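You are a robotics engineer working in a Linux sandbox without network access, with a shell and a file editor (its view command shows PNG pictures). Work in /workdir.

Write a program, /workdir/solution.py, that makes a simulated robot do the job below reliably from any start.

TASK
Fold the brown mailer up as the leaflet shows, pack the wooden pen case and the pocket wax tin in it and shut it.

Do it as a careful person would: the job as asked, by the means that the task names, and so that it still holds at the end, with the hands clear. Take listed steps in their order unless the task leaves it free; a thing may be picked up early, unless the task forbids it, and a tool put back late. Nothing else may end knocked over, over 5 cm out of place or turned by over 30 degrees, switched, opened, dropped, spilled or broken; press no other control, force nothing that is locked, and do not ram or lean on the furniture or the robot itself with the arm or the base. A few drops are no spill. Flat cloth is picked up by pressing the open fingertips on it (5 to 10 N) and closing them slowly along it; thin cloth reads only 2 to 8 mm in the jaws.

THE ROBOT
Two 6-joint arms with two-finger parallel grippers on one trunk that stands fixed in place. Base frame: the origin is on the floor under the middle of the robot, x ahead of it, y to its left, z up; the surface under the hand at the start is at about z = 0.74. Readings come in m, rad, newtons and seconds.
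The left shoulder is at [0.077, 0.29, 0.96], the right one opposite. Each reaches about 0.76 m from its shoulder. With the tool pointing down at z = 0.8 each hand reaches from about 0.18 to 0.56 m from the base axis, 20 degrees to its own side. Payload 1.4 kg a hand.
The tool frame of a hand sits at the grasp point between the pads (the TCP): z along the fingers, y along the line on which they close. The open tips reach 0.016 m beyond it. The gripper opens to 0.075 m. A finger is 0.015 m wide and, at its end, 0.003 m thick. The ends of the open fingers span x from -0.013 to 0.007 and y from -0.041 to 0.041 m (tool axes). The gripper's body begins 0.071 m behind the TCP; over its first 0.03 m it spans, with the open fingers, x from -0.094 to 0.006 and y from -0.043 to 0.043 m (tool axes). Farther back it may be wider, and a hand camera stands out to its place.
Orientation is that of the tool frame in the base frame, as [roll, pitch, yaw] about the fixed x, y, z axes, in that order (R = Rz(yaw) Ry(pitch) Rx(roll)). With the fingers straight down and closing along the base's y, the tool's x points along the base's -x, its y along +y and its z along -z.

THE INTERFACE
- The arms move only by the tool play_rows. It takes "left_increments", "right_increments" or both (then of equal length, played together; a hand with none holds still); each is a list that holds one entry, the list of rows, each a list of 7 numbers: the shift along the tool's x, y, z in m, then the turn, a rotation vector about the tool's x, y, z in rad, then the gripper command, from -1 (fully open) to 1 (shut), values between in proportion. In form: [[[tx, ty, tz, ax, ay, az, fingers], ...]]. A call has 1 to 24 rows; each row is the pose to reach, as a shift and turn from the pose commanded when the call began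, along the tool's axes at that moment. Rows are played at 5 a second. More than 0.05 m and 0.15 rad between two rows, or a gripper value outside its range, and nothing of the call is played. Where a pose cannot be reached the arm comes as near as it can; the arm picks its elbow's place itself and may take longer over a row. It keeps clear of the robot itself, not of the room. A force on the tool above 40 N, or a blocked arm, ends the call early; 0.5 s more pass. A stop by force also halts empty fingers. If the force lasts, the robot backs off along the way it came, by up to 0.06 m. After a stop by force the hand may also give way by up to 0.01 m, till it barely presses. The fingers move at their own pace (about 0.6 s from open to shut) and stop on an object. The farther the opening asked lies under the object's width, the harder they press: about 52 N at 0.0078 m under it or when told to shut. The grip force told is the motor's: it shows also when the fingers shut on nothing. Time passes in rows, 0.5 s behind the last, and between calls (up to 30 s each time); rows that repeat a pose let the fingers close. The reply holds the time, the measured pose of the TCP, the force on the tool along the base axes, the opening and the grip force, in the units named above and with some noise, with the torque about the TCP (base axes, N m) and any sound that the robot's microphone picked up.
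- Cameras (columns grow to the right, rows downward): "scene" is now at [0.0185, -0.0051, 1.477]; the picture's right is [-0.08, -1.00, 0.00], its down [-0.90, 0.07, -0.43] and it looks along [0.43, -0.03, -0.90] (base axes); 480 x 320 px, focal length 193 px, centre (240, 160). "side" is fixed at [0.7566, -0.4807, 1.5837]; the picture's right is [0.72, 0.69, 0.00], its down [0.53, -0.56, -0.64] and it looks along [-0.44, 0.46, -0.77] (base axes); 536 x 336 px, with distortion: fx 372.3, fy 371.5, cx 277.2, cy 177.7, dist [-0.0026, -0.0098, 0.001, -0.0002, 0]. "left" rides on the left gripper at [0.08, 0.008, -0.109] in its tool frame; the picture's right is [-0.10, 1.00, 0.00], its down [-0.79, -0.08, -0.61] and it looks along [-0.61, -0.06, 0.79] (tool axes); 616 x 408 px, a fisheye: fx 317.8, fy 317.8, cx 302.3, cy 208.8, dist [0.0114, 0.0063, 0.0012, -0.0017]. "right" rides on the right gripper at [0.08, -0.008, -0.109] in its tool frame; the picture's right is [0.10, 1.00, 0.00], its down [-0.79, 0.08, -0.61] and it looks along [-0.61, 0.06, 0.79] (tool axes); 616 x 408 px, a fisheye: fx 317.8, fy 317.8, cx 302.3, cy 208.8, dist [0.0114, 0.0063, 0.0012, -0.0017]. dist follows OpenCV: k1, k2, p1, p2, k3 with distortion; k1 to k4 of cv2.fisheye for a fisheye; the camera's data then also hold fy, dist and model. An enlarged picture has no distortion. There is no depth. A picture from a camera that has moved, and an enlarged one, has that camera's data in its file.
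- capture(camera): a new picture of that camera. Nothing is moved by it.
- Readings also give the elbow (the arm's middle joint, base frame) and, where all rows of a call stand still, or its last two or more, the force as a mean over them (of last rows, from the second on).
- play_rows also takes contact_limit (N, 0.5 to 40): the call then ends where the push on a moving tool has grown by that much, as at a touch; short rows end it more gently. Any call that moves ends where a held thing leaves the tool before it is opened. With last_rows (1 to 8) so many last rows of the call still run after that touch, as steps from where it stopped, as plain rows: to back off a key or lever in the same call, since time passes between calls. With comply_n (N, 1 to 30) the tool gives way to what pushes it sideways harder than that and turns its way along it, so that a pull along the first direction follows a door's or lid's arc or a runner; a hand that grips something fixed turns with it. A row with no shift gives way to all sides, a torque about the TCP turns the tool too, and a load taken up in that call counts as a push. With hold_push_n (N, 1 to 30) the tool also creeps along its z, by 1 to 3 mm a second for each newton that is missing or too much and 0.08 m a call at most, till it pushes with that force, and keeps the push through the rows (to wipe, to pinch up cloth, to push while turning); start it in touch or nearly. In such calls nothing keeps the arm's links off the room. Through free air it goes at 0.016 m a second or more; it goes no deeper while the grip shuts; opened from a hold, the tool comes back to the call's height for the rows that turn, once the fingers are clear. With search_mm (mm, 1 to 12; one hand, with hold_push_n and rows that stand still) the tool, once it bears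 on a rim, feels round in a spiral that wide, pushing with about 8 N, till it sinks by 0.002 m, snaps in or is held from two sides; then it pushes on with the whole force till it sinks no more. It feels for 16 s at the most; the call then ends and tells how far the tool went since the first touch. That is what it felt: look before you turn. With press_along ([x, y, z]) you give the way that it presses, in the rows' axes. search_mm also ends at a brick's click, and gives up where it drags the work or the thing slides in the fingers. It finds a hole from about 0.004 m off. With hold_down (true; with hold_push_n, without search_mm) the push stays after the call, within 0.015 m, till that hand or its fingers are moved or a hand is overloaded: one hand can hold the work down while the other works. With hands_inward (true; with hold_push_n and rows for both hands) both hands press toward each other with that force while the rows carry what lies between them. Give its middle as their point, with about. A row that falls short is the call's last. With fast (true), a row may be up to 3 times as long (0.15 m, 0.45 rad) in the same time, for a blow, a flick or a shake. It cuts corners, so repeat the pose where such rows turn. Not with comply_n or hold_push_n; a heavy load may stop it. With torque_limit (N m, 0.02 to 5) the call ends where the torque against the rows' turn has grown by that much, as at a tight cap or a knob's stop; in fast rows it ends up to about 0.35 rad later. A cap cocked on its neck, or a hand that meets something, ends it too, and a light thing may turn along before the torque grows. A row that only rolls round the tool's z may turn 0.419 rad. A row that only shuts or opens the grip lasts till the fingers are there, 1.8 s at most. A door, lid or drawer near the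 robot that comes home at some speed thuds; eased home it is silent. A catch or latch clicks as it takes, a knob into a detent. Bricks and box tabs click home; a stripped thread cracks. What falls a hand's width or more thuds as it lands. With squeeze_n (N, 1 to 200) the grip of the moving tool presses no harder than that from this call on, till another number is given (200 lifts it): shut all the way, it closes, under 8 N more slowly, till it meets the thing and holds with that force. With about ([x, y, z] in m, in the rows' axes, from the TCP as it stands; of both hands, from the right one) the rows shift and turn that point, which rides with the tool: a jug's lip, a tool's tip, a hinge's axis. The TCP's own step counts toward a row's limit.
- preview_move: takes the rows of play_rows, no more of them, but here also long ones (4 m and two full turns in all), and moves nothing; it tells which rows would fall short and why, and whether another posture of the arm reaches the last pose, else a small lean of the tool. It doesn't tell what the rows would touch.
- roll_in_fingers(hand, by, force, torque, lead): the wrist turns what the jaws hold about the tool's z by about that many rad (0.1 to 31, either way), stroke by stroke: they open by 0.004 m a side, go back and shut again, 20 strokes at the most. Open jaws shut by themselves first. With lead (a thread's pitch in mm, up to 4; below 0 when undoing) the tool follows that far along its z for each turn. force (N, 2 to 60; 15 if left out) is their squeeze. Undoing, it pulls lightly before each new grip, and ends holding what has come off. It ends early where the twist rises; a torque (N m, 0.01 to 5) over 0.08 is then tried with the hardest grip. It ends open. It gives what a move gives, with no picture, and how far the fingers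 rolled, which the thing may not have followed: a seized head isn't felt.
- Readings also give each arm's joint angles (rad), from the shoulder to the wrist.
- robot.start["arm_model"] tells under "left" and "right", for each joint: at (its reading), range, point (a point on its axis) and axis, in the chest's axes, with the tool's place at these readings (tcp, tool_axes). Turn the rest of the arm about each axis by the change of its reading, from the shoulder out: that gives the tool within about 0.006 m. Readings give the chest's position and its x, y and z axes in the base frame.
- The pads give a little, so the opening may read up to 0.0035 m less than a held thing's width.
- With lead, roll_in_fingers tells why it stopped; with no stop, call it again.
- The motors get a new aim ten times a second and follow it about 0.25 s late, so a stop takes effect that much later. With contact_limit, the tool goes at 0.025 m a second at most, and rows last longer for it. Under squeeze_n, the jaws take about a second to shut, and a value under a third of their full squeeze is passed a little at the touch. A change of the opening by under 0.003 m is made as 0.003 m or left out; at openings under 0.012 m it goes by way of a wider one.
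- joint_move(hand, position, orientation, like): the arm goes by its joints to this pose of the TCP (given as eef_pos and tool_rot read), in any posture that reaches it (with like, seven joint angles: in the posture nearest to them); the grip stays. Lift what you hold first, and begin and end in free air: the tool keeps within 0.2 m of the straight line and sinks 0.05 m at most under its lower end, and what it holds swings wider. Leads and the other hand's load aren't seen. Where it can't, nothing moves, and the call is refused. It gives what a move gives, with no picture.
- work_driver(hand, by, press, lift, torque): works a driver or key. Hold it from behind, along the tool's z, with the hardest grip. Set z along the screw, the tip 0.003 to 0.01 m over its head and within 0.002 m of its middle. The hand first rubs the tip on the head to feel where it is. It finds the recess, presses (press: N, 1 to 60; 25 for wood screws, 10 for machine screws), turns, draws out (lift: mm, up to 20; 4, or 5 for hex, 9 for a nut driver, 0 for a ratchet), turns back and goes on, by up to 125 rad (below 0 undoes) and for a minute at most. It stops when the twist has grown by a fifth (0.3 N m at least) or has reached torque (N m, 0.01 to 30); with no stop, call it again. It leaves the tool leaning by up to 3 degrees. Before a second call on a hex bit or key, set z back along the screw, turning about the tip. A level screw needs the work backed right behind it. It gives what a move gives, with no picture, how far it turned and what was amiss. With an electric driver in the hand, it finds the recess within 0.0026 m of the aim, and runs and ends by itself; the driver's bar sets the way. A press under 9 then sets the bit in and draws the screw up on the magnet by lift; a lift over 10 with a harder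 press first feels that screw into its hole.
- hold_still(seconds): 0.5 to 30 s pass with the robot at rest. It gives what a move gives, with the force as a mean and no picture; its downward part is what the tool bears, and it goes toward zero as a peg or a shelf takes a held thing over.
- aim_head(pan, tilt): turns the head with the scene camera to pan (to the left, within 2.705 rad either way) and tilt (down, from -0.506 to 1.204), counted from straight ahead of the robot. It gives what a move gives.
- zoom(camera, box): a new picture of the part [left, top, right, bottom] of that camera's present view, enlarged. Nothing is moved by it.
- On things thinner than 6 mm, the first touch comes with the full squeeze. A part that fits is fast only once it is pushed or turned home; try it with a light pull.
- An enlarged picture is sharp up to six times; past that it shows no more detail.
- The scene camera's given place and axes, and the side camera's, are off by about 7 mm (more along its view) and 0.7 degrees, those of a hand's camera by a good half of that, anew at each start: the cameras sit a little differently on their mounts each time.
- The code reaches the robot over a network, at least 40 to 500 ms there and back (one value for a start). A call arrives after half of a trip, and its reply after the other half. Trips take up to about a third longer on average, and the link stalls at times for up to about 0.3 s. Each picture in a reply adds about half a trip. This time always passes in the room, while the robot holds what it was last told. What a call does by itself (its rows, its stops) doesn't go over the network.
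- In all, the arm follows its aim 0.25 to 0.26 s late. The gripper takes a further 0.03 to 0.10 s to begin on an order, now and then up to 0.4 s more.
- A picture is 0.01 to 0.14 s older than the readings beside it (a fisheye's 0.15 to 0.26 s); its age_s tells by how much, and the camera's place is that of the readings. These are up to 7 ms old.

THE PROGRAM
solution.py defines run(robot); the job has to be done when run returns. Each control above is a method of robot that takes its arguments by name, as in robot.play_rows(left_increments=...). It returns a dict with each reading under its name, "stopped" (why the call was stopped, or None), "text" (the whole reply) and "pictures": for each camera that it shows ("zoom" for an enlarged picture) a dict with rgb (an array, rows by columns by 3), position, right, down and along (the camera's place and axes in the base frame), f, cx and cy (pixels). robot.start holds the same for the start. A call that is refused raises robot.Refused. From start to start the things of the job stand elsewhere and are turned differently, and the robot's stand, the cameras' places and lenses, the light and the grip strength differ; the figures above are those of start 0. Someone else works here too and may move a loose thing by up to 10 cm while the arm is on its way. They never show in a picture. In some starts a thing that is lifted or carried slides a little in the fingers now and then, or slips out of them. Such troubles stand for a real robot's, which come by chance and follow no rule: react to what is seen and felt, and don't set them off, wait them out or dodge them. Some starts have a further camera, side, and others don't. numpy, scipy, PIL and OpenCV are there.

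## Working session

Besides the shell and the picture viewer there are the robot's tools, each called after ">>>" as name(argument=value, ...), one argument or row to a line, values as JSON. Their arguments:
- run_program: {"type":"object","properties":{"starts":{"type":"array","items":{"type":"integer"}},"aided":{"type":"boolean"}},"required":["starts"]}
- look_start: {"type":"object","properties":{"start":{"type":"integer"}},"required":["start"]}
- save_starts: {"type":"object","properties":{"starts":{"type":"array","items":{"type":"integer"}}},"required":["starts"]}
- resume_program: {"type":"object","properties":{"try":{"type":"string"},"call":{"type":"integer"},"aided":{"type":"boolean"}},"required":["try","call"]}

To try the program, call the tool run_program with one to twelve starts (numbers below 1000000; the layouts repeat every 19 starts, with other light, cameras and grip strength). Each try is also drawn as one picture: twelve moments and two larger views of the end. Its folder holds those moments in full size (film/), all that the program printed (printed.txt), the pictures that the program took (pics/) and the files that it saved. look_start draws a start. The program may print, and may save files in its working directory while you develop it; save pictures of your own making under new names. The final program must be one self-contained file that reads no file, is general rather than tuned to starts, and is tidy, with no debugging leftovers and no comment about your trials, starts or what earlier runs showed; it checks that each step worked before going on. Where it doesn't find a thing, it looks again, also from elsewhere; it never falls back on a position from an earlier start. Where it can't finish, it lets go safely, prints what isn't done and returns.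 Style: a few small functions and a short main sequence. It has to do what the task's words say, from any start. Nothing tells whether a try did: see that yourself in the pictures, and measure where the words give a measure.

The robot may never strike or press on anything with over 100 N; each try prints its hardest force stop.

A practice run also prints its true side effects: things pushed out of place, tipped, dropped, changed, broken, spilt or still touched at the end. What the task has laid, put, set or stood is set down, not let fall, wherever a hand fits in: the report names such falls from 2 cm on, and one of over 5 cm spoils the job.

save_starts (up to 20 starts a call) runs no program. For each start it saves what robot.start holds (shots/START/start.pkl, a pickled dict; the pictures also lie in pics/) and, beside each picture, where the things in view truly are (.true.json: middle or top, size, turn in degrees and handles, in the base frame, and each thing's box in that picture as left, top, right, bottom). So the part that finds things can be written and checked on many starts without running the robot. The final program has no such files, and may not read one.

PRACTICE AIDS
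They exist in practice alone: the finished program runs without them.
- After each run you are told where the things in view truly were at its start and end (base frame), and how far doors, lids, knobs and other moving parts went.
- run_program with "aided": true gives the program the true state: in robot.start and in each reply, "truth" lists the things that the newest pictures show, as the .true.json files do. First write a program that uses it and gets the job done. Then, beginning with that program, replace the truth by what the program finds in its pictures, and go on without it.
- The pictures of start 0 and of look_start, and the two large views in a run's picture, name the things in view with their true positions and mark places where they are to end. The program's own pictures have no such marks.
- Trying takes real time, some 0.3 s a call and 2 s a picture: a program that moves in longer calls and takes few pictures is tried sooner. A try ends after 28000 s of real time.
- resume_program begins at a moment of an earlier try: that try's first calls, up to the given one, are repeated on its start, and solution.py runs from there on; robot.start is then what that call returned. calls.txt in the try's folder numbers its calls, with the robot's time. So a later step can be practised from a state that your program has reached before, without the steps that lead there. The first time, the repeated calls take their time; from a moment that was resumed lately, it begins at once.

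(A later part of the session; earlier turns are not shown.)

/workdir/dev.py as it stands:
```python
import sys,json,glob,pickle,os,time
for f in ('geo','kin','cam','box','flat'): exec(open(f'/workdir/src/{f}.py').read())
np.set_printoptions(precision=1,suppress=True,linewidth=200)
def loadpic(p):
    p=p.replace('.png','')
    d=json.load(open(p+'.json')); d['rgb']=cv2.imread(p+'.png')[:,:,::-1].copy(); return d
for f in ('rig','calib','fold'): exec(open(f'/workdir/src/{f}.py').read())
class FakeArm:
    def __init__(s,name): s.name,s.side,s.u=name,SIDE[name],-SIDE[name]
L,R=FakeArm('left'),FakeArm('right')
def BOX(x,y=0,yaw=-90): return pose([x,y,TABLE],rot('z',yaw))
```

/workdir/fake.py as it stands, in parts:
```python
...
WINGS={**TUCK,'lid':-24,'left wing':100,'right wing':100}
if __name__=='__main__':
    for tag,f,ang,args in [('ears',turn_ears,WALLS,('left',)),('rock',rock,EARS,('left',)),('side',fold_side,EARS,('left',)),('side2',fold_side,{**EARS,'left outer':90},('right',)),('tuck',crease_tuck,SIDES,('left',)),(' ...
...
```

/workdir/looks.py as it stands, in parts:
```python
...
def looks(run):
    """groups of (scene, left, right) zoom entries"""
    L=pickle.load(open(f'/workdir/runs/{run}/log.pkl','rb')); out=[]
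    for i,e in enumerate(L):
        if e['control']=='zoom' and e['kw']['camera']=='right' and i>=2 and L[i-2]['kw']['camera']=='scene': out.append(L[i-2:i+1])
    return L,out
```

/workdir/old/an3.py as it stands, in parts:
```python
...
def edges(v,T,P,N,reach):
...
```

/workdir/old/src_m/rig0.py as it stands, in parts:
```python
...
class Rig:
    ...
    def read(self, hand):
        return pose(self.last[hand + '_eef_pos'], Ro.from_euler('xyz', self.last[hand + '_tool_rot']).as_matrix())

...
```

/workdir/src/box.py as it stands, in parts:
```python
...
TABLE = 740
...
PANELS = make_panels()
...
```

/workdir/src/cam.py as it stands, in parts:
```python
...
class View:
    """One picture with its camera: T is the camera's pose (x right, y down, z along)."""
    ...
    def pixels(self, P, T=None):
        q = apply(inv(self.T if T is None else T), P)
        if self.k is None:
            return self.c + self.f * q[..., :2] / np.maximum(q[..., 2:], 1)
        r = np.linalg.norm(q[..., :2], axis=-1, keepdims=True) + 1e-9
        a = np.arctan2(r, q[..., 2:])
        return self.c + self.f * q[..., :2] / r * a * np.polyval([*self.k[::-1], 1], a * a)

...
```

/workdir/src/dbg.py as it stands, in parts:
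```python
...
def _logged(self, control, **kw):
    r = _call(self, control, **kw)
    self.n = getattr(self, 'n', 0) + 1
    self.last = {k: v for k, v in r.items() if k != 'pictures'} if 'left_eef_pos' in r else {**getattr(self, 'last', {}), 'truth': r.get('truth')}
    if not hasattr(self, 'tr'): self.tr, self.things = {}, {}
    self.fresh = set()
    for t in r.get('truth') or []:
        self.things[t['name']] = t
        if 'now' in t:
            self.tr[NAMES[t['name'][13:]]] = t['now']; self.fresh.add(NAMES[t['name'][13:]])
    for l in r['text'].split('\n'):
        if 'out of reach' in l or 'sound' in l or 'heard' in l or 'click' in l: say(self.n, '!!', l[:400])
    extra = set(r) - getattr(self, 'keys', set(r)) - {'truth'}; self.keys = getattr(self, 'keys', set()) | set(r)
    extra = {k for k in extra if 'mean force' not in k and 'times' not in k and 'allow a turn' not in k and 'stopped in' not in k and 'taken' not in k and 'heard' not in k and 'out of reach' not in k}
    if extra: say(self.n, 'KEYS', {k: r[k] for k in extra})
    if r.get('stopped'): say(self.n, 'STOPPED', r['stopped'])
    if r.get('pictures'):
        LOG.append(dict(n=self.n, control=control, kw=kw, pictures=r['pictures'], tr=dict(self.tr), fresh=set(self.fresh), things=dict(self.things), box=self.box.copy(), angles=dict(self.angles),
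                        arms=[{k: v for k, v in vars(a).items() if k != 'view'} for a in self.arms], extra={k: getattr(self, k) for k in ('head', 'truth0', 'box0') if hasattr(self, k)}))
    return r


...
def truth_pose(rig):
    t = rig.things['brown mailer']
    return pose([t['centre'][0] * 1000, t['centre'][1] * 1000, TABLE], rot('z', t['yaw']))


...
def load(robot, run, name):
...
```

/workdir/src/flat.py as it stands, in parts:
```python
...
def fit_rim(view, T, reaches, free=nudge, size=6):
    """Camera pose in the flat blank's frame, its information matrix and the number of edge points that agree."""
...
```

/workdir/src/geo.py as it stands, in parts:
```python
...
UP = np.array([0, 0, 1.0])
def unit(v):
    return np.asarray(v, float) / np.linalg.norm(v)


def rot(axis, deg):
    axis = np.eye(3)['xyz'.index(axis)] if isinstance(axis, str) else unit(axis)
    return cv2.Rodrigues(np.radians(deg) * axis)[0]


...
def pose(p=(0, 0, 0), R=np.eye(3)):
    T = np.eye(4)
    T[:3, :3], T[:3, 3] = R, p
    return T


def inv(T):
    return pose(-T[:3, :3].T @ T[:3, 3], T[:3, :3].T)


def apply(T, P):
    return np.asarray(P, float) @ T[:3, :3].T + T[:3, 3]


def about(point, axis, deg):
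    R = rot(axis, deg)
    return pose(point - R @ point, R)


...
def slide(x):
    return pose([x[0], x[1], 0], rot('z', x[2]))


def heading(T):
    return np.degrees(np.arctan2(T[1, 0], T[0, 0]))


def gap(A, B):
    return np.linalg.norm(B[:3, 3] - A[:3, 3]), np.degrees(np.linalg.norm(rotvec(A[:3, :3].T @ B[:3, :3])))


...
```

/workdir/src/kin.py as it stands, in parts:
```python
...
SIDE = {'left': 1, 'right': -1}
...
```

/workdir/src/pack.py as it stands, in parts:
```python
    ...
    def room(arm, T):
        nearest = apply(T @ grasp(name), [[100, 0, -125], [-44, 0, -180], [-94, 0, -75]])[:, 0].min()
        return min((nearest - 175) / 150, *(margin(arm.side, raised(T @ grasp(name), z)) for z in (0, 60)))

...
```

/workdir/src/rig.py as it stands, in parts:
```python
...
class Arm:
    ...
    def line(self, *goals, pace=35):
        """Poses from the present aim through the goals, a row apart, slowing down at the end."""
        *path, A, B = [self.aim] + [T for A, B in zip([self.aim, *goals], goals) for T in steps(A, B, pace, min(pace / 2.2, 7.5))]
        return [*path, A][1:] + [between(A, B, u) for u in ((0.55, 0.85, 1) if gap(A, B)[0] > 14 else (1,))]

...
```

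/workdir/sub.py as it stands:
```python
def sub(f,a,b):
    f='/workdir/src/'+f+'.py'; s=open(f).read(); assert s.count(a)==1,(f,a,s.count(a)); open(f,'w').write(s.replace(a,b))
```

View /workdir/my/a.png

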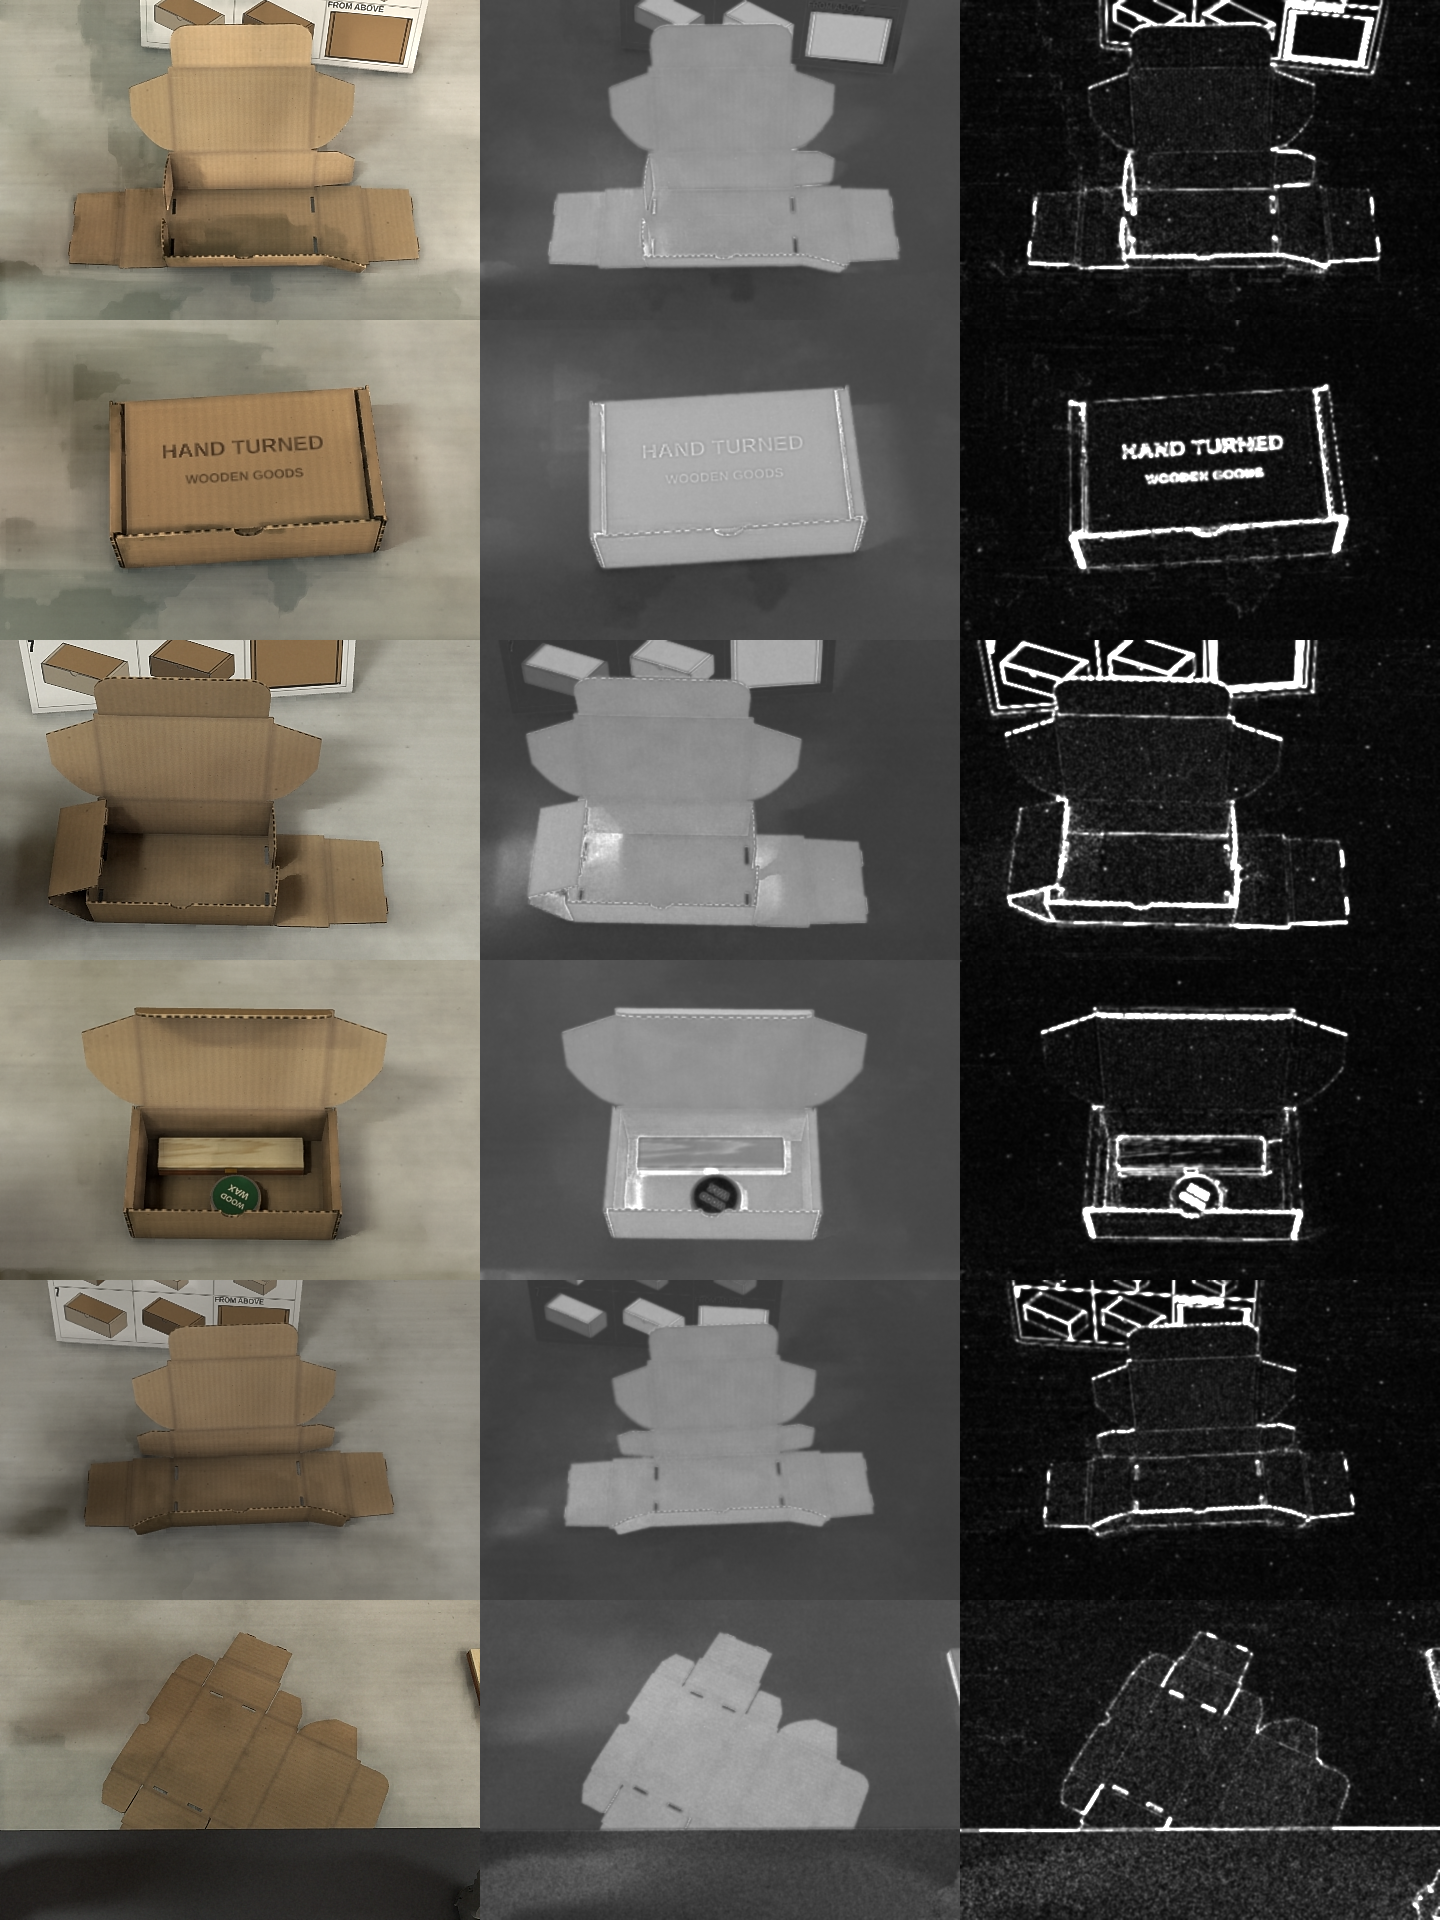

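```bash
cd /workdir; cat > src/track.py <<'EOF'
# ---------------------------------------------------------------- seeing how the mailer stands and is folded

def slab(name):
    """A panel's corners on both faces, and the ends and outward normals of its cut edges."""
    corners = np.array(PANELS[name][3], float)
    creases = [(point, axis) for other, (parent, point, axis, _) in PANELS.items() if parent and name in (other, parent)]
    ends, normals = [], []
    for edge in np.stack([corners, np.roll(corners, -1, 0)], 1):
        if all(abs((edge - point) @ axis[::-1]).max() > 2 for point, axis in creases):
            n = np.cross(unit([*(edge[1] - edge[0]), 0]), UP)
            ends += [[*p, 1.5] for p in edge]
            normals.append(n * np.sign(n[:2] @ (edge[0] - corners.mean(0))))
    if name == 'lid':
        ends, normals = [(u * x, y, 0) for x, y in PRINT for u in (-1, 1)], [-UP] * len(PRINT)
    return np.array([(*p, z) for p in corners for z in (0, 3)] + ends), np.reshape(normals, (-1, 3))


PRINT = [(55, 165), (55, 172), (40, 188), (40, 192)]  # half length and Y of the lines of print on the lid's outside
SLABS = {name: slab(name) for name in PANELS}
LIMITS = {'front': (0, 110), 'back': (0, 110), 'lid': (-50, 94), 'tuck': (-6, 125), 'ear': (-40, 130),
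          'wing': (-20, 130), 'outer': (0, 91), 'inner': (0, 110), 'top': (0, 110)}


def sketch(view, box, angles):
    """The mailer as the camera would see it: 1 on card, and more on cut edges, the more they face the camera."""
    image, eye = np.zeros(view.rgb.shape[:2], np.uint8), view.T[:3, 3]
    frames = {}
    for name, (parent, point, axis, _) in PANELS.items():
        frames[name] = frames[parent] @ hinge(name, angles[name]) if parent else box
    points = {name: apply(T, SLABS[name][0]) for name, T in frames.items()}
    for name in sorted(PANELS, key=lambda name: points[name][:2 * len(PANELS[name][3]), 2].mean()):
        normals, n = SLABS[name][1], 2 * len(PANELS[name][3])
        uv = np.round(view.pixels(points[name]) * 16).astype(np.int32)
        cv2.fillConvexPoly(image, cv2.convexHull(uv[:n]), 1, shift=4)
        facing = normals @ frames[name][:3, :3].T @ unit(eye - points[name][0])
        for a, b, share in zip(uv[n::2].tolist(), uv[n + 1::2].tolist(), facing):
            if share > 0.1:
                cv2.line(image, a, b, int(100 * min(share, 0.7)), shift=4)
    return image


def evidence(view):
    """For each pixel, how much it speaks for card, and for a cut edge. The robot's dark parts speak for neither."""
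    c = np.log(cv2.GaussianBlur(view.rgb, (0, 0), 0.6) + 20)
    warm, light = c[..., 0] - c[..., 2], view.rgb.mean(2)
    bright = np.percentile(light, 70)
    card = np.clip((warm - np.percentile(warm[light > 0.7 * bright], 30) - 0.165) / 0.08, -1, 1)
    card *= np.where(card > 0, 1, np.clip(light / bright * 6 - 2, 0, 1))
    grey = np.log(light + 15)
    busy = cv2.GaussianBlur(abs(grey - cv2.medianBlur(grey, 5)), (0, 0), 1.1)
    return card.astype(np.float32), ((np.tanh((busy - np.median(busy)) / 0.12) - 0.2) / 12).astype(np.float32)


def search_place(view, card, box, angles):
    """The pose, however far from this one, in which the mailer's outline covers most card."""
    small = cv2.copyMakeBorder(cv2.pyrDown(card), 60, 60, 60, 60, cv2.BORDER_CONSTANT)
    u, v = np.meshgrid(*[np.arange(-120, 121, 2)] * 2)
    best = (-np.inf,)
    for turn in range(-40, 41, 4):
        shape = cv2.pyrDown(np.float32(sketch(view, box @ slide([0, 0, turn]), angles) > 0))
        score = cv2.matchTemplate(small, shape, cv2.TM_CCORR) - np.hypot(u, v) / 2 - abs(turn)
        best = max(best, (score.max(), turn, u.flat[score.argmax()], v.flat[score.argmax()]))
    uv = view.pixels(apply(box, [[0, 0, 0], [1, 0, 0], [0, 1, 0]]))
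    return box @ slide([*np.linalg.solve((uv[1:] - uv[0]).T, best[2:]), best[1]])


def fit_mailer(view, card, cut, box, angles, loose):
    """Tries the pose and each loose crease in turn for what explains the picture best. Gives a score, the pose and
    the angles."""
    def score(state):
        image = sketch(view, box @ slide([state['x'], state['y'], state['turn']]), state)
        return np.vdot(np.float32(image > 0), card) + np.vdot(np.float32(image), cut)

    def scan(way, amounts):
        states = [{**best[1], **{key: best[1][key] + share * amount for key, share in way.items()}} for amount in amounts]
        allowed = [state for state in states if all(
            limits[key][0] <= state[key] <= limits[key][1] for key in way if key in limits)]
        return max([best] + [(score(state), state) for state in allowed], key=lambda entry: entry[0])

    limits = {name: LIMITS[name.split()[-1]] for name in loose}
    creases = [{name: 1} for name in PANELS if name in loose and name.split()[-1] not in ('top', 'inner')]
    creases += [way for way in COUPLED if set(way) <= loose]
    places = [{'x': 1}, {'y': 1}, {'turn': 0.4}]
    start = {**angles, 'x': 0, 'y': 0, 'turn': 0}
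    best = score(start), start
    for wide, step in ((True, 2), (True, 1), (False, 1), (False, 0.5), (False, 0.5)):
        for way in places + creases:
            best = scan(way, np.arange(-180, 181, 4) if wide and way in creases else step * np.array([-5, -3, 3, 5]))
            best = scan(way, step * np.array([-2, -1, 1, 2]))
    state = best[1]
    return best[0], box @ slide([state.pop(key) for key in ('x', 'y', 'turn')]), state


COUPLED = [{'back': 1, 'lid': -1}, {'back': 1, 'lid': -1.5}, {'lid': 1, 'tuck': -2}] + [
    {end + ' top': 1, end + ' inner': 1, end + ' outer': back} for end in SIDE for back in (0, -0.5, -1)]


def track(view, box, angles, loose):
    """The mailer's pose and angles in a head picture, and the share of its outline that is borne out."""
    card, cut = evidence(view)
    far = search_place(view, card, box, angles)
    starts = [far, box] if gap(far, box)[0] > 8 or gap(far, box)[1] > 5 else [box]
    _, box, angles = max((fit_mailer(view, card, cut, start, angles, loose) for start in starts), key=lambda fit: fit[0])
    shape = np.uint8(sketch(view, box, angles) > 0)
    inner, outer = (shape != change(shape, np.ones((11, 11))) for change in (cv2.erode, cv2.dilate))
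    return box, angles, (card[inner].sum() - card[outer].sum()) / (abs(card[inner | outer]).sum() + 1)
EOF
python3 - <<'EOF'
from sub import sub
sub('box','''def folded(name, angles):
    """Where the creases' angles put this panel: from the flat blank's coordinates to the mailer's frame."""
    parent, point, axis, _ = PANELS[name]
    if parent is None:
        return np.eye(4)
    return folded(parent, angles) @ about(np.array([*point, 1.5]), [*axis, 0], angles.get(name, 0))
''','''@lru_cache(4096)
def hinge(name, angle):
    return about(np.array([*PANELS[name][1], 1.5]), [*PANELS[name][2], 0], angle)


def folded(name, angles):
    """Where the creases' angles put this panel: from the flat blank's coordinates to the mailer's frame."""
    parent = PANELS[name][0]
    return folded(parent, angles) @ hinge(name, angles.get(name, 0)) if parent else np.eye(4)
''')
sub('geo','from contextlib import suppress\n','from contextlib import suppress\nfrom functools import lru_cache\n')
EOF
cat > tt.py <<'EOF'
import os; os.environ['OMP_NUM_THREADS']='1'; os.environ['OPENBLAS_NUM_THREADS']='1'
from dev import *
cv2.setNumThreads(1)
exec(open('/workdir/src/track.py').read())
def short(n): return ''.join(w[0] for w in n.split()) if ' ' in n else n
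def truebox(e):
    t=e['things']['brown mailer']; return e['extra']['box0']@inv(e['extra']['truth0'])@pose([t['centre'][0]*1000,t['centre'][1]*1000,TABLE],rot('z',t['yaw']))
def cases(run):
    L=pickle.load(open(f'/workdir/runs/{run}/log.pkl','rb'))
    Z=[e for e in L if e['control']=='zoom' and e['kw']['camera']=='scene' and 'box0' in e['extra']]
    v=View(Z[0]['pictures']['zoom']); B=Z[0]['extra']['box0']
    cam,info,n=fit_rim(v,inv(B)@v.T,(25,12,6,3,3)); head=B@cam@inv(v.T)
    S=sorted(int(f.split('_')[-1][:-4]) for f in glob.glob(f'/workdir/runs/{run}/state_[0-9]*.pkl'))
    out=[]; prev=Z[0]
    for e in Z:
        k=[s for s in S if s<e['n']]
        loose=pickle.load(open(f'/workdir/runs/{run}/state_{k[-1]}.pkl','rb'))[0].get('loose',set()) if k else set()
        v=View(e['pictures']['zoom']); v.T=head@v.T
        out.append((e,v,set(loose),prev)); prev=e
    print(run,'head',n,((head@View(Z[0]['pictures']['zoom']).T)-View(Z[0]['pictures']['zoom']).T)[:3,3],'%.1f'%gap(head,np.eye(4))[1])
    return out
def overlay(v,box,angles):
    im=sketch(v,box,angles); o=cv2.resize(v.rgb,None,fx=2,fy=2).clip(0,255).astype(np.uint8); im=cv2.resize(im,None,fx=2,fy=2,interpolation=0)
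    m=np.uint8(im>0); o[m!=cv2.erode(m,np.ones((3,3)))]=(0,0,255); o[im>1]=(0,255,0); return o[:,:,::-1]
if __name__=='__main__':
    mode=sys.argv[1]
    for run in sys.argv[2:]:
        C=cases(run); last=None; errs=[]
        for e,v,loose,prev in C:
            key=(round(e['things']['brown mailer']['centre'][0],3),tuple(round(a) for a in e['tr'].values()))
            if key==last: continue
            last=key; t=time.time()
            b0,a0=(e['box'],e['angles']) if mode=='e' else (truebox(prev),{**e['angles'],**{k:prev['tr'].get(k,0) for k in loose}})
            b,a,q=track(v,b0,{k:float(x) for k,x in a0.items()},loose)
            d=inv(truebox(e))@b; errs.append([d[0,3],d[1,3],heading(d)])
            tr=e['tr']; bad=[]
            for k in loose:
                if k.endswith('top'): continue
                x,y=(a[k]+a[k.replace('inner','top')],tr[k]+tr[k.replace('inner','top')]) if k.endswith('inner') else (a[k],tr.get(k,0))
                if abs(x-y)>(12 if k.endswith('inner') else 4): bad.append('%s %.0f/%.0f'%(short(k),x,y))
            if bad or np.hypot(*d[:2,3])>2.5 or abs(heading(d))>1.2 or q<0.75:
                print('  ',e['n'],'%.1f,%.1f,%.1f q%.2f'%(d[0,3],d[1,3],heading(d),q),*sorted(bad),'%.0fs'%(time.time()-t),flush=True)
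                cv2.imwrite(f'my/t_{run}_{e["n"]}.png',overlay(v,b,a))
        print('   n',len(errs),'median',np.median(errs,0),'spread',np.percentile(abs(errs-np.median(errs,0)),90,axis=0))
EOF
(time python3 tt.py e 077_start7) > my/o1.txt 2>&1 & (python3 tt.py e 077_start3) > my/o2.txt 2>&1; wait; cat my/o1.txt my/o2.txt
```

```text
077_start7 head 360 [-8.8  6.8  5.8] 1.0
   118 -0.4,-0.1,-0.6 q0.94 front 10/0 0s
   136 -0.7,-0.1,-0.3 q0.93 tuck -4/0 0s
   154 -1.1,0.9,-1.1 q0.93 tuck -5/-0 0s
   175 0.6,-0.6,0.2 q0.90 front 29/-0 0s
   211 -0.5,-0.9,-0.8 q0.95 front 22/15 0s
   269 1.0,-3.6,-0.6 q0.86 lbe 17/-8 rbe -13/-8 tuck 20/16 1s
   352 0.5,0.0,-0.4 q0.88 lid -17/-12 1s
   412 0.0,0.4,-0.8 q0.94 lbe 107/90 1s
   426 0.0,-1.0,-0.6 q0.94 lbe 82/90 lfe 81/90 li 108/179 1s
   477 -0.1,-1.0,-0.4 q0.95 rbe 85/90 rfe 84/90 ri 103/179 1s
   490 -0.0,-1.5,-0.4 q0.93 rbe 82/90 rfe 83/90 ri 104/179 1s
   678 -0.0,-1.0,-1.2 q0.94 0s
   721 -0.6,1.0,-0.6 q0.96 lw 98/103 1s
   744 -0.0,-1.1,-0.4 q0.87 lw 78/103 rw 77/100 tuck 105/88 0s
   n 28 median [-0.1 -0.1 -0.4] spread [0.8 1.1 0.5]

real	0m18.653s
user	0m17.891s
sys	0m0.450s
077_start3 head 276 [-1.6  4.4 -4.8] 1.9
   121 -0.6,-0.7,0.0 q0.95 front 16/0 0s
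   136 -1.5,-0.0,-0.0 q0.93 tuck -5/-0 0s
   154 0.0,0.5,0.0 q0.92 tuck 26/17 0s
   175 -1.3,-1.0,0.0 q0.93 front 25/16 0s
   235 -0.4,-11.0,-0.4 q0.75 back 77/81 front 84/73 lbe 9/-6 lfe -6/-12 rbe -15/-6 rfe -6/-12 tuck 25/20 2s
   249 0.4,3.2,-0.5 q0.86 1s
   261 -0.2,0.7,-0.8 q0.78 tuck -2/20 1s
   389 0.0,1.9,0.2 q0.75 lbe 102/85 lfe 70/87 lid -11/-7 tuck -5/19 1s
   402 -0.2,0.8,0.2 q0.76 lbe 114/85 lfe 71/87 tuck -4/19 1s
   444 -0.5,0.9,-0.4 q0.76 lbe 125/85 lfe 29/87 tuck -6/19 1s
   486 -0.5,1.4,-0.6 q0.76 lbe 101/85 lfe 65/87 tuck -6/19 1s
   528 -0.8,1.5,-0.2 q0.74 lbe 102/85 lfe 66/87 tuck -6/17 2s
   540 0.3,2.0,-0.2 q0.78 lbe 101/85 lfe 77/87 tuck -5/17 2s
   580 0.5,1.2,-0.4 q0.76 lbe 102/85 lfe 101/87 tuck -6/17 1s
   622 -0.0,1.8,0.2 q0.74 lbe 101/85 lfe 74/87 tuck -6/17 2s
   635 0.3,1.8,0.2 q0.78 lbe 98/85 lfe 71/87 tuck -5/17 1s
   675 0.0,1.4,-0.4 q0.85 lbe 102/85 lfe 74/87 2s
   n 23 median [-0.2  0.9 -0.2] spread [0.8 2.2 0.4]
```

```bash
cd /workdir; python3 - <<'EOF'
import cv2,numpy as np
fs=['077_start7_175','077_start3_175','077_start3_235','077_start7_426']
ims=[cv2.imread(f'my/t_{f}.png') for f in fs]
cv2.imwrite('my/a.png',np.vstack([np.hstack([i[:,120:840] for i in ims[k:k+2]]) for k in (0,2)]))
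EOF
```

```text
(no output)
```

View /workdir/my/a.png

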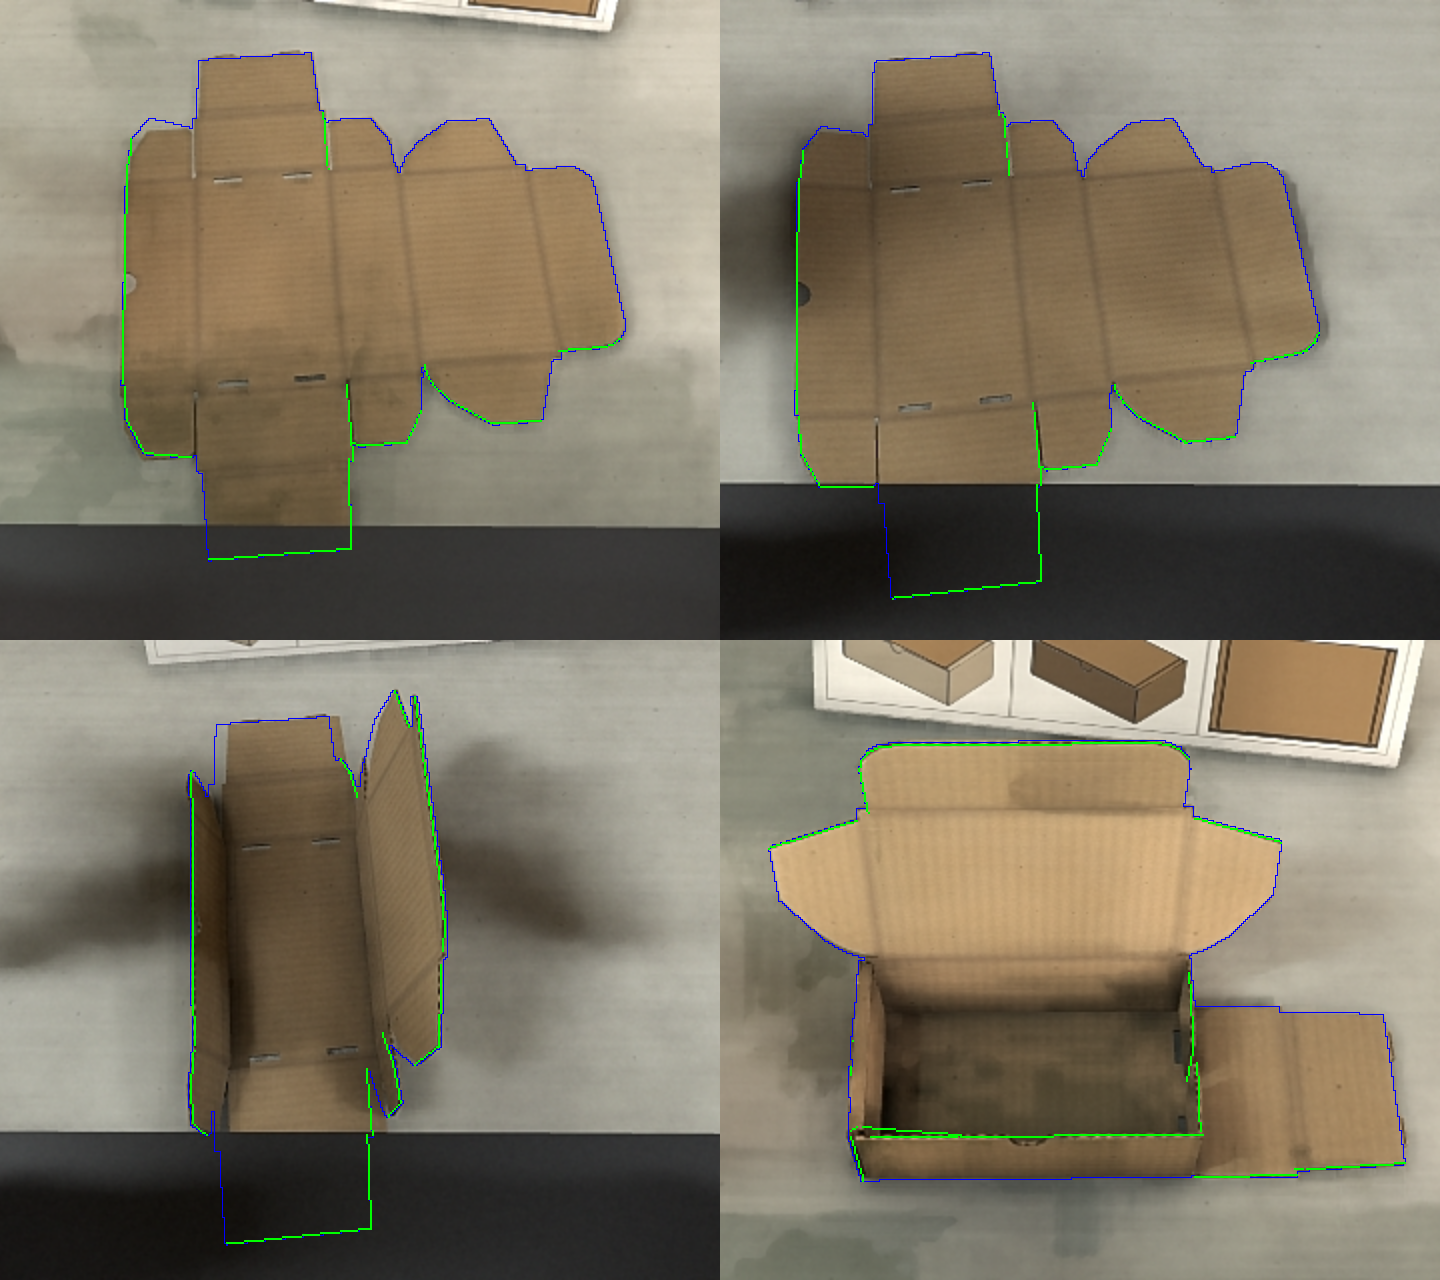

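```bash
cd /workdir; python3 - <<'EOF'
s=open('src/track.py').read()
a=s.index("LIMITS =")
s=s[:a]+'''LIMITS = {'front': (0, 110), 'back': (0, 110), 'lid': (-50, 94), 'tuck': (0, 125), 'ear': (-40, 130),
          'wing': (-20, 130), 'outer': (0, 91), 'inner': (0, 110), 'top': (0, 110)}


def placed(box, angles):
    """Each panel's frame and points in the room."""
    frames = {}
    for name, (parent, *_) in PANELS.items():
        frames[name] = frames[parent] @ hinge(name, angles[name]) if parent else box
    return frames, {name: apply(T, SLABS[name][0]) for name, T in frames.items()}


def corners(box, angles):
    return np.vstack([P[:len(PANELS[name][3])] for name, P in placed(box, angles)[1].items()])


def sketch(view, box, angles):
    """The mailer as the camera would see it: 1 on card, and more on cut edges, the more they face the camera."""
    image = np.zeros(view.rgb.shape[:2], np.uint8)
    frames, points = placed(box, angles)
    for name in sorted(PANELS, key=lambda name: points[name][:len(PANELS[name][3]), 2].mean()):
        n = 2 * len(PANELS[name][3])
        uv = np.round(view.pixels(points[name]) * 16).astype(np.int32)
        cv2.fillConvexPoly(image, cv2.convexHull(uv[:n]), 1, shift=4)
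        facing = SLABS[name][1] @ frames[name][:3, :3].T @ unit(view.T[:3, 3] - points[name][0])
        for a, b, share in zip(uv[n::2].tolist(), uv[n + 1::2].tolist(), facing):
            if share > 0.1:
                cv2.line(image, a, b, int(100 * min(share, 0.7)), shift=4)
    return image


def evidence(view):
    """For each pixel, how much it speaks for card, and for a cut edge amid card. The robot's dark parts speak for
    neither."""
    c = np.log(cv2.GaussianBlur(view.rgb, (0, 0), 0.6) + 20)
    warm, light = c[..., 0] - c[..., 2], view.rgb.mean(2)
    bright = np.percentile(light, 70)
    card = np.clip((warm - np.percentile(warm[light > 0.7 * bright], 30) - 0.15) / 0.1, -1, 1)
    card *= np.where(card > 0, 1, np.clip(light / bright * 8 - 3.6, 0, 1))
    grey = np.log(light + 15)
    busy = cv2.GaussianBlur(abs(grey - cv2.medianBlur(grey, 5)), (0, 0), 1.1)
    amid = cv2.erode(np.uint8(cv2.blur(card, (3, 3)) > 0.2), np.ones((5, 5)))
    return np.float32(card), np.float32(amid * (np.tanh((busy - np.median(busy)) / 0.12) - 0.25) / 14)


def search_place(view, card, box, angles):
    """The pose, however far from this one, in which the mailer's outline covers most card."""
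    small = cv2.copyMakeBorder(cv2.pyrDown(card), 60, 60, 60, 60, cv2.BORDER_CONSTANT)
    u, v = np.meshgrid(*[np.arange(-120, 121, 2)] * 2)
    best = (-np.inf,)
    for turn in range(-40, 41, 4):
        shape = cv2.pyrDown(np.float32(sketch(view, box @ slide([0, 0, turn]), angles) > 0))
        score = cv2.matchTemplate(small, shape, cv2.TM_CCORR) - np.hypot(u, v) / 2 - abs(turn)
        best = max(best, (score.max(), turn, u.flat[score.argmax()], v.flat[score.argmax()]))
    uv = view.pixels(apply(box, [[0, 0, 0], [1, 0, 0], [0, 1, 0]]))
    return box @ slide([*np.linalg.solve((uv[1:] - uv[0]).T, best[2:]), best[1]])


def fit_mailer(view, card, cut, box, angles, loose):
    """Searches from this pose and these angles for those that explain the picture best; gives a score with them. Each
    quantity is varied in turn, both alone and with the others making up for it."""
    def state(x):
        return box @ slide(x[:3] * [1, 1, 0.4]), {**angles, **dict(zip(loose, x[3:]))}

    def rated(x):
        image = sketch(view, *state(x))
        return np.vdot(np.float32(image > 0), card) + np.vdot(np.float32(image), cut) - abs(x - start)[3:].clip(0, 15).sum(), x

    def scan(way, amounts):
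        tried = np.unique(np.clip(best[1] + np.outer(amounts, way), low, high), axis=0)
        return max([best, *map(rated, tried)], key=lambda entry: entry[0])

    low, high = np.transpose([(-200, 200)] * 3 + [LIMITS[name.split()[-1]] for name in loose])
    start = np.clip([0.0, 0, 0] + [angles[name] for name in loose], low, high)
    best, alone = rated(start), np.eye(len(start))
    for step in (2, 1.5, 1, 0.5, 0.5):
        J = np.array([(view.pixels(corners(*state(best[1] + way))) - view.pixels(corners(*state(best[1])))).ravel() for way in alone])
        together = np.linalg.inv(J @ J.T + 0.3 * alone)
        for k, way in enumerate([*alone, *together / together.diagonal()[:, None]]):
            best = scan(way, np.arange(-160, 161, 4) if step > 1 and 3 <= k < len(start) else step * np.array([-9, -6, -3, 3, 6, 9]))
            best = scan(way, step * np.array([-2, -1, 1, 2]))
    return best[0], *state(best[1])


def track(view, box, guesses, loose):
    """The mailer's pose and angles in a head picture, and how well its outline is borne out (1 at best)."""
    card, cut = evidence(view)
    starts = [(box, angles) for angles in guesses]
    starts += [(far, angles) for angles in guesses for far in [search_place(view, card, box, angles)]
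               if gap(far, box)[0] > 6 or gap(far, box)[1] > 3]
    fits = [fit_mailer(view, card, cut, *start, sorted(loose, key=list(PANELS).index)) for start in starts]
    _, box, angles = max(fits, key=lambda fit: fit[0] + 40 * (fit is fits[0]))
    shape = np.uint8(sketch(view, box, angles) > 0)
    inner, outer = (shape != change(shape, np.ones((11, 11))) for change in (cv2.erode, cv2.dilate))
    return box, angles, (card[inner].sum() - card[outer].sum()) / (abs(card[inner | outer]).sum() + 1)
'''
open('src/track.py','w').write(s)
s=open('tt.py').read()
s=s.replace("""            b,a,q=track(v,b0,{k:float(x) for k,x in a0.items()},loose)""","""            before={**e['angles'],**{k:prev['tr'].get(k,0) for k in loose}}
            if any(k.endswith('outer') for k in loose): loose={k for k in loose if not (k.endswith('ear'))}
            b,a,q=track(v,b0,[a0,before] if mode=='e' and max([abs(a0[k]-before[k]) for k in a0])>8 else [a0],loose)""")
open('tt.py','w').write(s)
EOF
(time python3 tt.py e 077_start7 077_start1) > my/o1.txt 2>&1 & (python3 tt.py e 077_start3 077_start10) > my/o2.txt 2>&1; wait; cat my/o1.txt my/o2.txt
```

```text
077_start7 head 360 [-8.8  6.8  5.8] 1.0
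   238 -0.9,0.2,-0.0 q0.95 lfe 36/-13 1s
   269 1.9,-0.2,-0.5 q0.89 back 86/81 lbe 20/-8 lid -20/-12 rbe -12/-8 3s
   295 0.3,-0.6,-0.5 q0.86 tuck 0/16 1s
   323 0.2,-0.1,-0.4 q0.86 back 71/67 lid -22/-12 tuck 1/16 1s
   352 0.3,-0.0,-0.5 q0.88 lid -18/-12 tuck 1/16 1s
   368 -0.2,1.0,-1.1 q0.85 tuck 0/16 1s
   412 0.5,-1.5,-0.4 q0.93 li 112/179 2s
   426 -0.0,-0.6,-0.7 q0.95 li 113/179 1s
   477 -0.2,-1.1,-0.4 q0.96 ri 97/179 2s
   490 0.2,-0.8,-0.4 q0.95 ri 104/179 1s
   678 0.1,-0.1,-0.7 q0.98 lw 99/103 1s
   n 28 median [-0.1 -0.1 -0.4] spread [0.8 1.1 0.5]
077_start1 head 354 [1.  0.3 4.3] 0.8
   146 -0.4,-0.2,0.0 q0.95 tuck 12/18 1s
   244 0.7,-1.6,-0.6 q0.90 lid -18/-12 3s
   333 -0.0,0.2,0.2 q0.96 back 68/64 lid -24/-12 tuck 25/15 1s
   348 -1.0,0.4,0.3 q0.97 back 71/65 lid -25/-12 tuck 26/15 2s
   389 -0.5,-0.3,0.1 q0.95 li 118/179 4s
   403 -0.8,0.0,-0.2 q0.96 li 116/180 1s
   449 -0.7,-0.3,0.1 q0.97 ri 99/179 2s
   n 26 median [-0.5 -0.2 -0. ] spread [0.7 1.2 0.6]

real	1m18.737s
user	1m17.770s
sys	0m0.518s
077_start3 head 276 [-1.6  4.4 -4.8] 1.9
   121 -0.7,-0.6,0.1 q0.96 front 16/0 1s
   235 0.1,-3.5,-0.8 q0.82 back 85/81 front 78/73 lbe 10/-6 lid -17/-9 rbe -14/-6 rfe -6/-12 tuck 24/20 5s
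   261 0.4,1.1,-0.6 q0.81 lid -15/-9 tuck 0/20 2s
   315 -0.5,1.6,-0.6 q0.87 lid -14/-9 1s
   331 -0.1,1.8,-0.5 q0.86 back 71/66 lid -18/-10 tuck 24/20 2s
   389 -0.1,1.4,0.3 q0.71 lid -16/-7 tuck 0/19 2s
   402 -0.9,1.3,0.1 q0.76 tuck 0/19 1s
   444 0.0,1.1,-0.4 q0.72 lid -16/-7 tuck 0/19 2s
   486 -0.4,1.5,-0.7 q0.73 lid -14/-7 tuck 0/19 4s
   528 -1.3,1.8,-0.2 q0.72 lid -13/-7 tuck 0/17 4s
   540 0.4,1.4,0.0 q0.78 tuck 0/17 2s
   580 -0.2,1.8,-0.7 q0.73 lid -16/-7 tuck 0/17 4s
   622 -1.3,2.0,0.1 q0.70 lid -14/-7 tuck 0/17 4s
   635 0.3,1.7,0.2 q0.78 tuck 0/17 1s
   675 -0.9,1.6,-0.5 q0.70 lid -15/-7 tuck 0/17 4s
   n 23 median [-0.2  1.4 -0.1] spread [1.  2.4 0.6]
077_start10 head 318 [ 6.6 -2.9  9.8] 1.6
   253 -0.1,-1.3,0.5 q0.89 back 87/82 lbe -16/-10 lid -21/-12 rbe 10/-10 5s
   283 -0.1,1.5,-0.1 q0.80 lid -27/-12 tuck 0/15 3s
   313 -0.0,2.0,-0.1 q0.88 tuck 0/15 1s
   345 0.1,1.4,-0.1 q0.90 lid -17/-12 1s
   403 -0.5,1.7,-0.1 q0.62 back 89/84 li 112/179 lid -38/-10 tuck 0/15 2s
   416 -0.0,1.9,-0.4 q0.58 back 94/88 lid -42/-10 tuck 0/15 1s
   432 0.9,2.6,-0.6 q0.57 lid -35/-11 ro 10/14 tuck 0/15 2s
   471 0.5,-0.5,-1.0 q0.48 lid -32/-11 tuck 0/15 3s
   484 0.5,1.8,-1.1 q0.51 lid -31/-11 ri 105/179 tuck 0/15 1s
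   516 0.7,1.5,-1.1 q0.53 lid -33/-14 tuck 0/17 0s
   533 0.9,1.9,-0.2 q0.58 lid -27/-14 tuck 0/17 1s
   604 0.2,1.9,-0.2 q0.83 lw 10/1 rw 9/-1 tuck 0/64 2s
   638 0.8,2.1,-0.8 q0.85 rw 6/-1 tuck 0/64 2s
   n 25 median [ 0.5  1.5 -0.2] spread [0.9 2.  0.8]
```

```bash
cd /workdir; python3 - <<'EOF'
from sub import sub
sub('track','''def evidence(view):
    """For each pixel, how much it speaks for card, and for a cut edge amid card. The robot's dark parts speak for
    neither."""
    c = np.log(cv2.GaussianBlur(view.rgb, (0, 0), 0.6) + 20)
    warm, light = c[..., 0] - c[..., 2], view.rgb.mean(2)
    bright = np.percentile(light, 70)
    card = np.clip((warm - np.percentile(warm[light > 0.7 * bright], 30) - 0.15) / 0.1, -1, 1)
    card *= np.where(card > 0, 1, np.clip(light / bright * 8 - 3.6, 0, 1))
    grey = np.log(light + 15)
    busy = cv2.GaussianBlur(abs(grey - cv2.medianBlur(grey, 5)), (0, 0), 1.1)
    amid = cv2.erode(np.uint8(cv2.blur(card, (3, 3)) > 0.2), np.ones((5, 5)))
    return np.float32(card), np.float32(amid * (np.tanh((busy - np.median(busy)) / 0.12) - 0.25) / 14)
''','''def brownness(view):
    """From 1 for card to -1 for the table; the robot's dark parts speak for neither."""
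    c = np.log(cv2.GaussianBlur(view.rgb, (0, 0), 0.6) + 20)
    warm, light = c[..., 0] - c[..., 2], view.rgb.mean(2)
    bright = np.percentile(light, 70)
    brown = np.clip((warm - np.percentile(warm[light > 0.7 * bright], 30) - 0.15) / 0.1, -1, 1)
    return np.float32(brown * np.where(brown > 0, 1, np.clip(light / bright * 8 - 3.6, 0, 1)))


def brown_besides(view, box):
    """Marks what else is brown behind the flat blank, such as the leaflet's drawings."""
    blank = cv2.dilate(sketch(view, box, dict.fromkeys(PANELS, 0)), np.ones((9, 9)))
    brown = cv2.dilate(np.uint8((brownness(view) > -0.3) & (blank == 0)), np.ones((2, 2)))
    brown[int(view.pixels([570, 0, TABLE])[1]):] = 0
    return view, np.float32(brown)


def evidence(view, backdrop):
    """For each pixel, how much it speaks for the mailer, and for a cut edge amid card."""
    card, (first, brown) = brownness(view), backdrop
    scale = view.f / first.f
    brown = cv2.warpAffine(brown, np.c_[np.diag(scale), view.c - scale * first.c], card.shape[::-1])
    grey = np.log(view.rgb.mean(2) + 15)
    busy = cv2.GaussianBlur(abs(grey - cv2.medianBlur(grey, 5)), (0, 0), 1.1)
    amid = cv2.erode(np.uint8(cv2.blur(card, (3, 3)) > 0.2), np.ones((5, 5)))
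    return np.minimum(card, 1 - brown), np.float32(amid * (np.tanh((busy - np.median(busy)) / 0.12) - 0.25) / 14)
''')
sub('track','def track(view, box, guesses, loose):','def track(view, backdrop, box, guesses, loose):')
sub('track','card, cut = evidence(view)\n','card, cut = evidence(view, backdrop)\n')
s=open('tt.py').read()
s=s.replace("out=[]; prev=Z[0]","out=[]; prev=Z[0]; global BACK; f=View(L[0]['pictures']['scene']); f.T=head@f.T; BACK=brown_besides(f,B)")
s=s.replace("track(v,b0,","track(v,BACK,b0,")
s=s.replace("if any(k.endswith('outer') for k in loose): loose={k for k in loose if not (k.endswith('ear'))}","""if any(k.endswith('outer') for k in loose) or abs(abs(heading(b0))-90)>20: loose={k for k in loose if not (k.endswith('ear'))}
            for k in a0:
                if k not in loose: a0[k]=before[k]=e['tr'].get(k,0)""")
s=s.replace("if k.endswith('top'): continue","if k.endswith('top') or k.endswith('inner') and a[k.replace('inner','outer')]>80: continue")
s=s.replace("else 4)","else 7 if k in ('lid','tuck') and abs(a['back'])>30 else 4)")
open('tt.py','w').write(s)
EOF
(time python3 tt.py e 077_start7 077_start1) > my/o1.txt 2>&1 & (python3 tt.py e 077_start3 077_start10) > my/o2.txt 2>&1; wait; cat my/o1.txt my/o2.txt
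```

```text
077_start7 head 360 [-8.8  6.8  5.8] 1.0
   352 0.8,0.1,-0.4 q0.97 back 68/64 lid -24/-12 tuck 25/16 1s
   678 0.3,0.0,-0.6 q0.98 lw 98/103 1s
   n 28 median [-0.1  0.  -0.4] spread [1.  1.  0.5]
077_start1 head 354 [1.  0.3 4.3] 0.8
   333 -0.5,0.2,0.2 q0.96 lid -23/-12 tuck 26/15 1s
   348 -1.0,0.1,0.4 q0.97 back 69/65 lid -21/-12 tuck 24/15 2s
   416 0.1,0.8,-0.1 q0.95 ro 10/14 1s
   n 26 median [-0.5 -0.  -0.1] spread [0.8 1.  0.6]

real	1m9.593s
user	1m8.742s
sys	0m0.357s
077_start3 head 276 [-1.6  4.4 -4.8] 1.9
   121 -1.8,-0.8,-0.1 q0.96 front 16/0 1s
   154 -1.3,0.4,-0.1 q0.95 tuck 13/17 1s
   331 0.5,1.5,-0.3 q0.96 back 70/66 lid -18/-10 2s
   n 23 median [-0.2  1.4 -0.1] spread [1.4 2.4 0.5]
077_start10 head 318 [ 6.6 -2.9  9.8] 1.6
   345 0.6,1.3,-0.1 q0.96 back 70/66 lid -24/-12 tuck 26/15 1s
   432 1.1,1.7,-0.6 q0.94 ri 15/2 ro 8/14 2s
   n 25 median [ 0.6  1.4 -0.4] spread [0.7 2.  0.5]
```

```bash
cd /workdir; python3 - <<'EOF'
exec(open('tt.py').read().split("if __name__")[0])
C=cases('077_start3')
e,v,loose,prev=[c for c in C if c[0]['n']==121][0]
card,cut=evidence(v,BACK)
print(loose,{k:x for k,x in e['angles'].items() if x})
o=cv2.imread('my/t_077_start3_121.png')
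cv2.imwrite('my/a.png',np.hstack([o[:,100:800],cv2.resize(np.dstack([np.uint8(card*127+128)]*3),None,fx=2,fy=2)[:,100:800]]))
EOF
```

```text
077_start3 head 276 [-1.6  4.4 -4.8] 1.9
{'tuck', 'front'} {}
```

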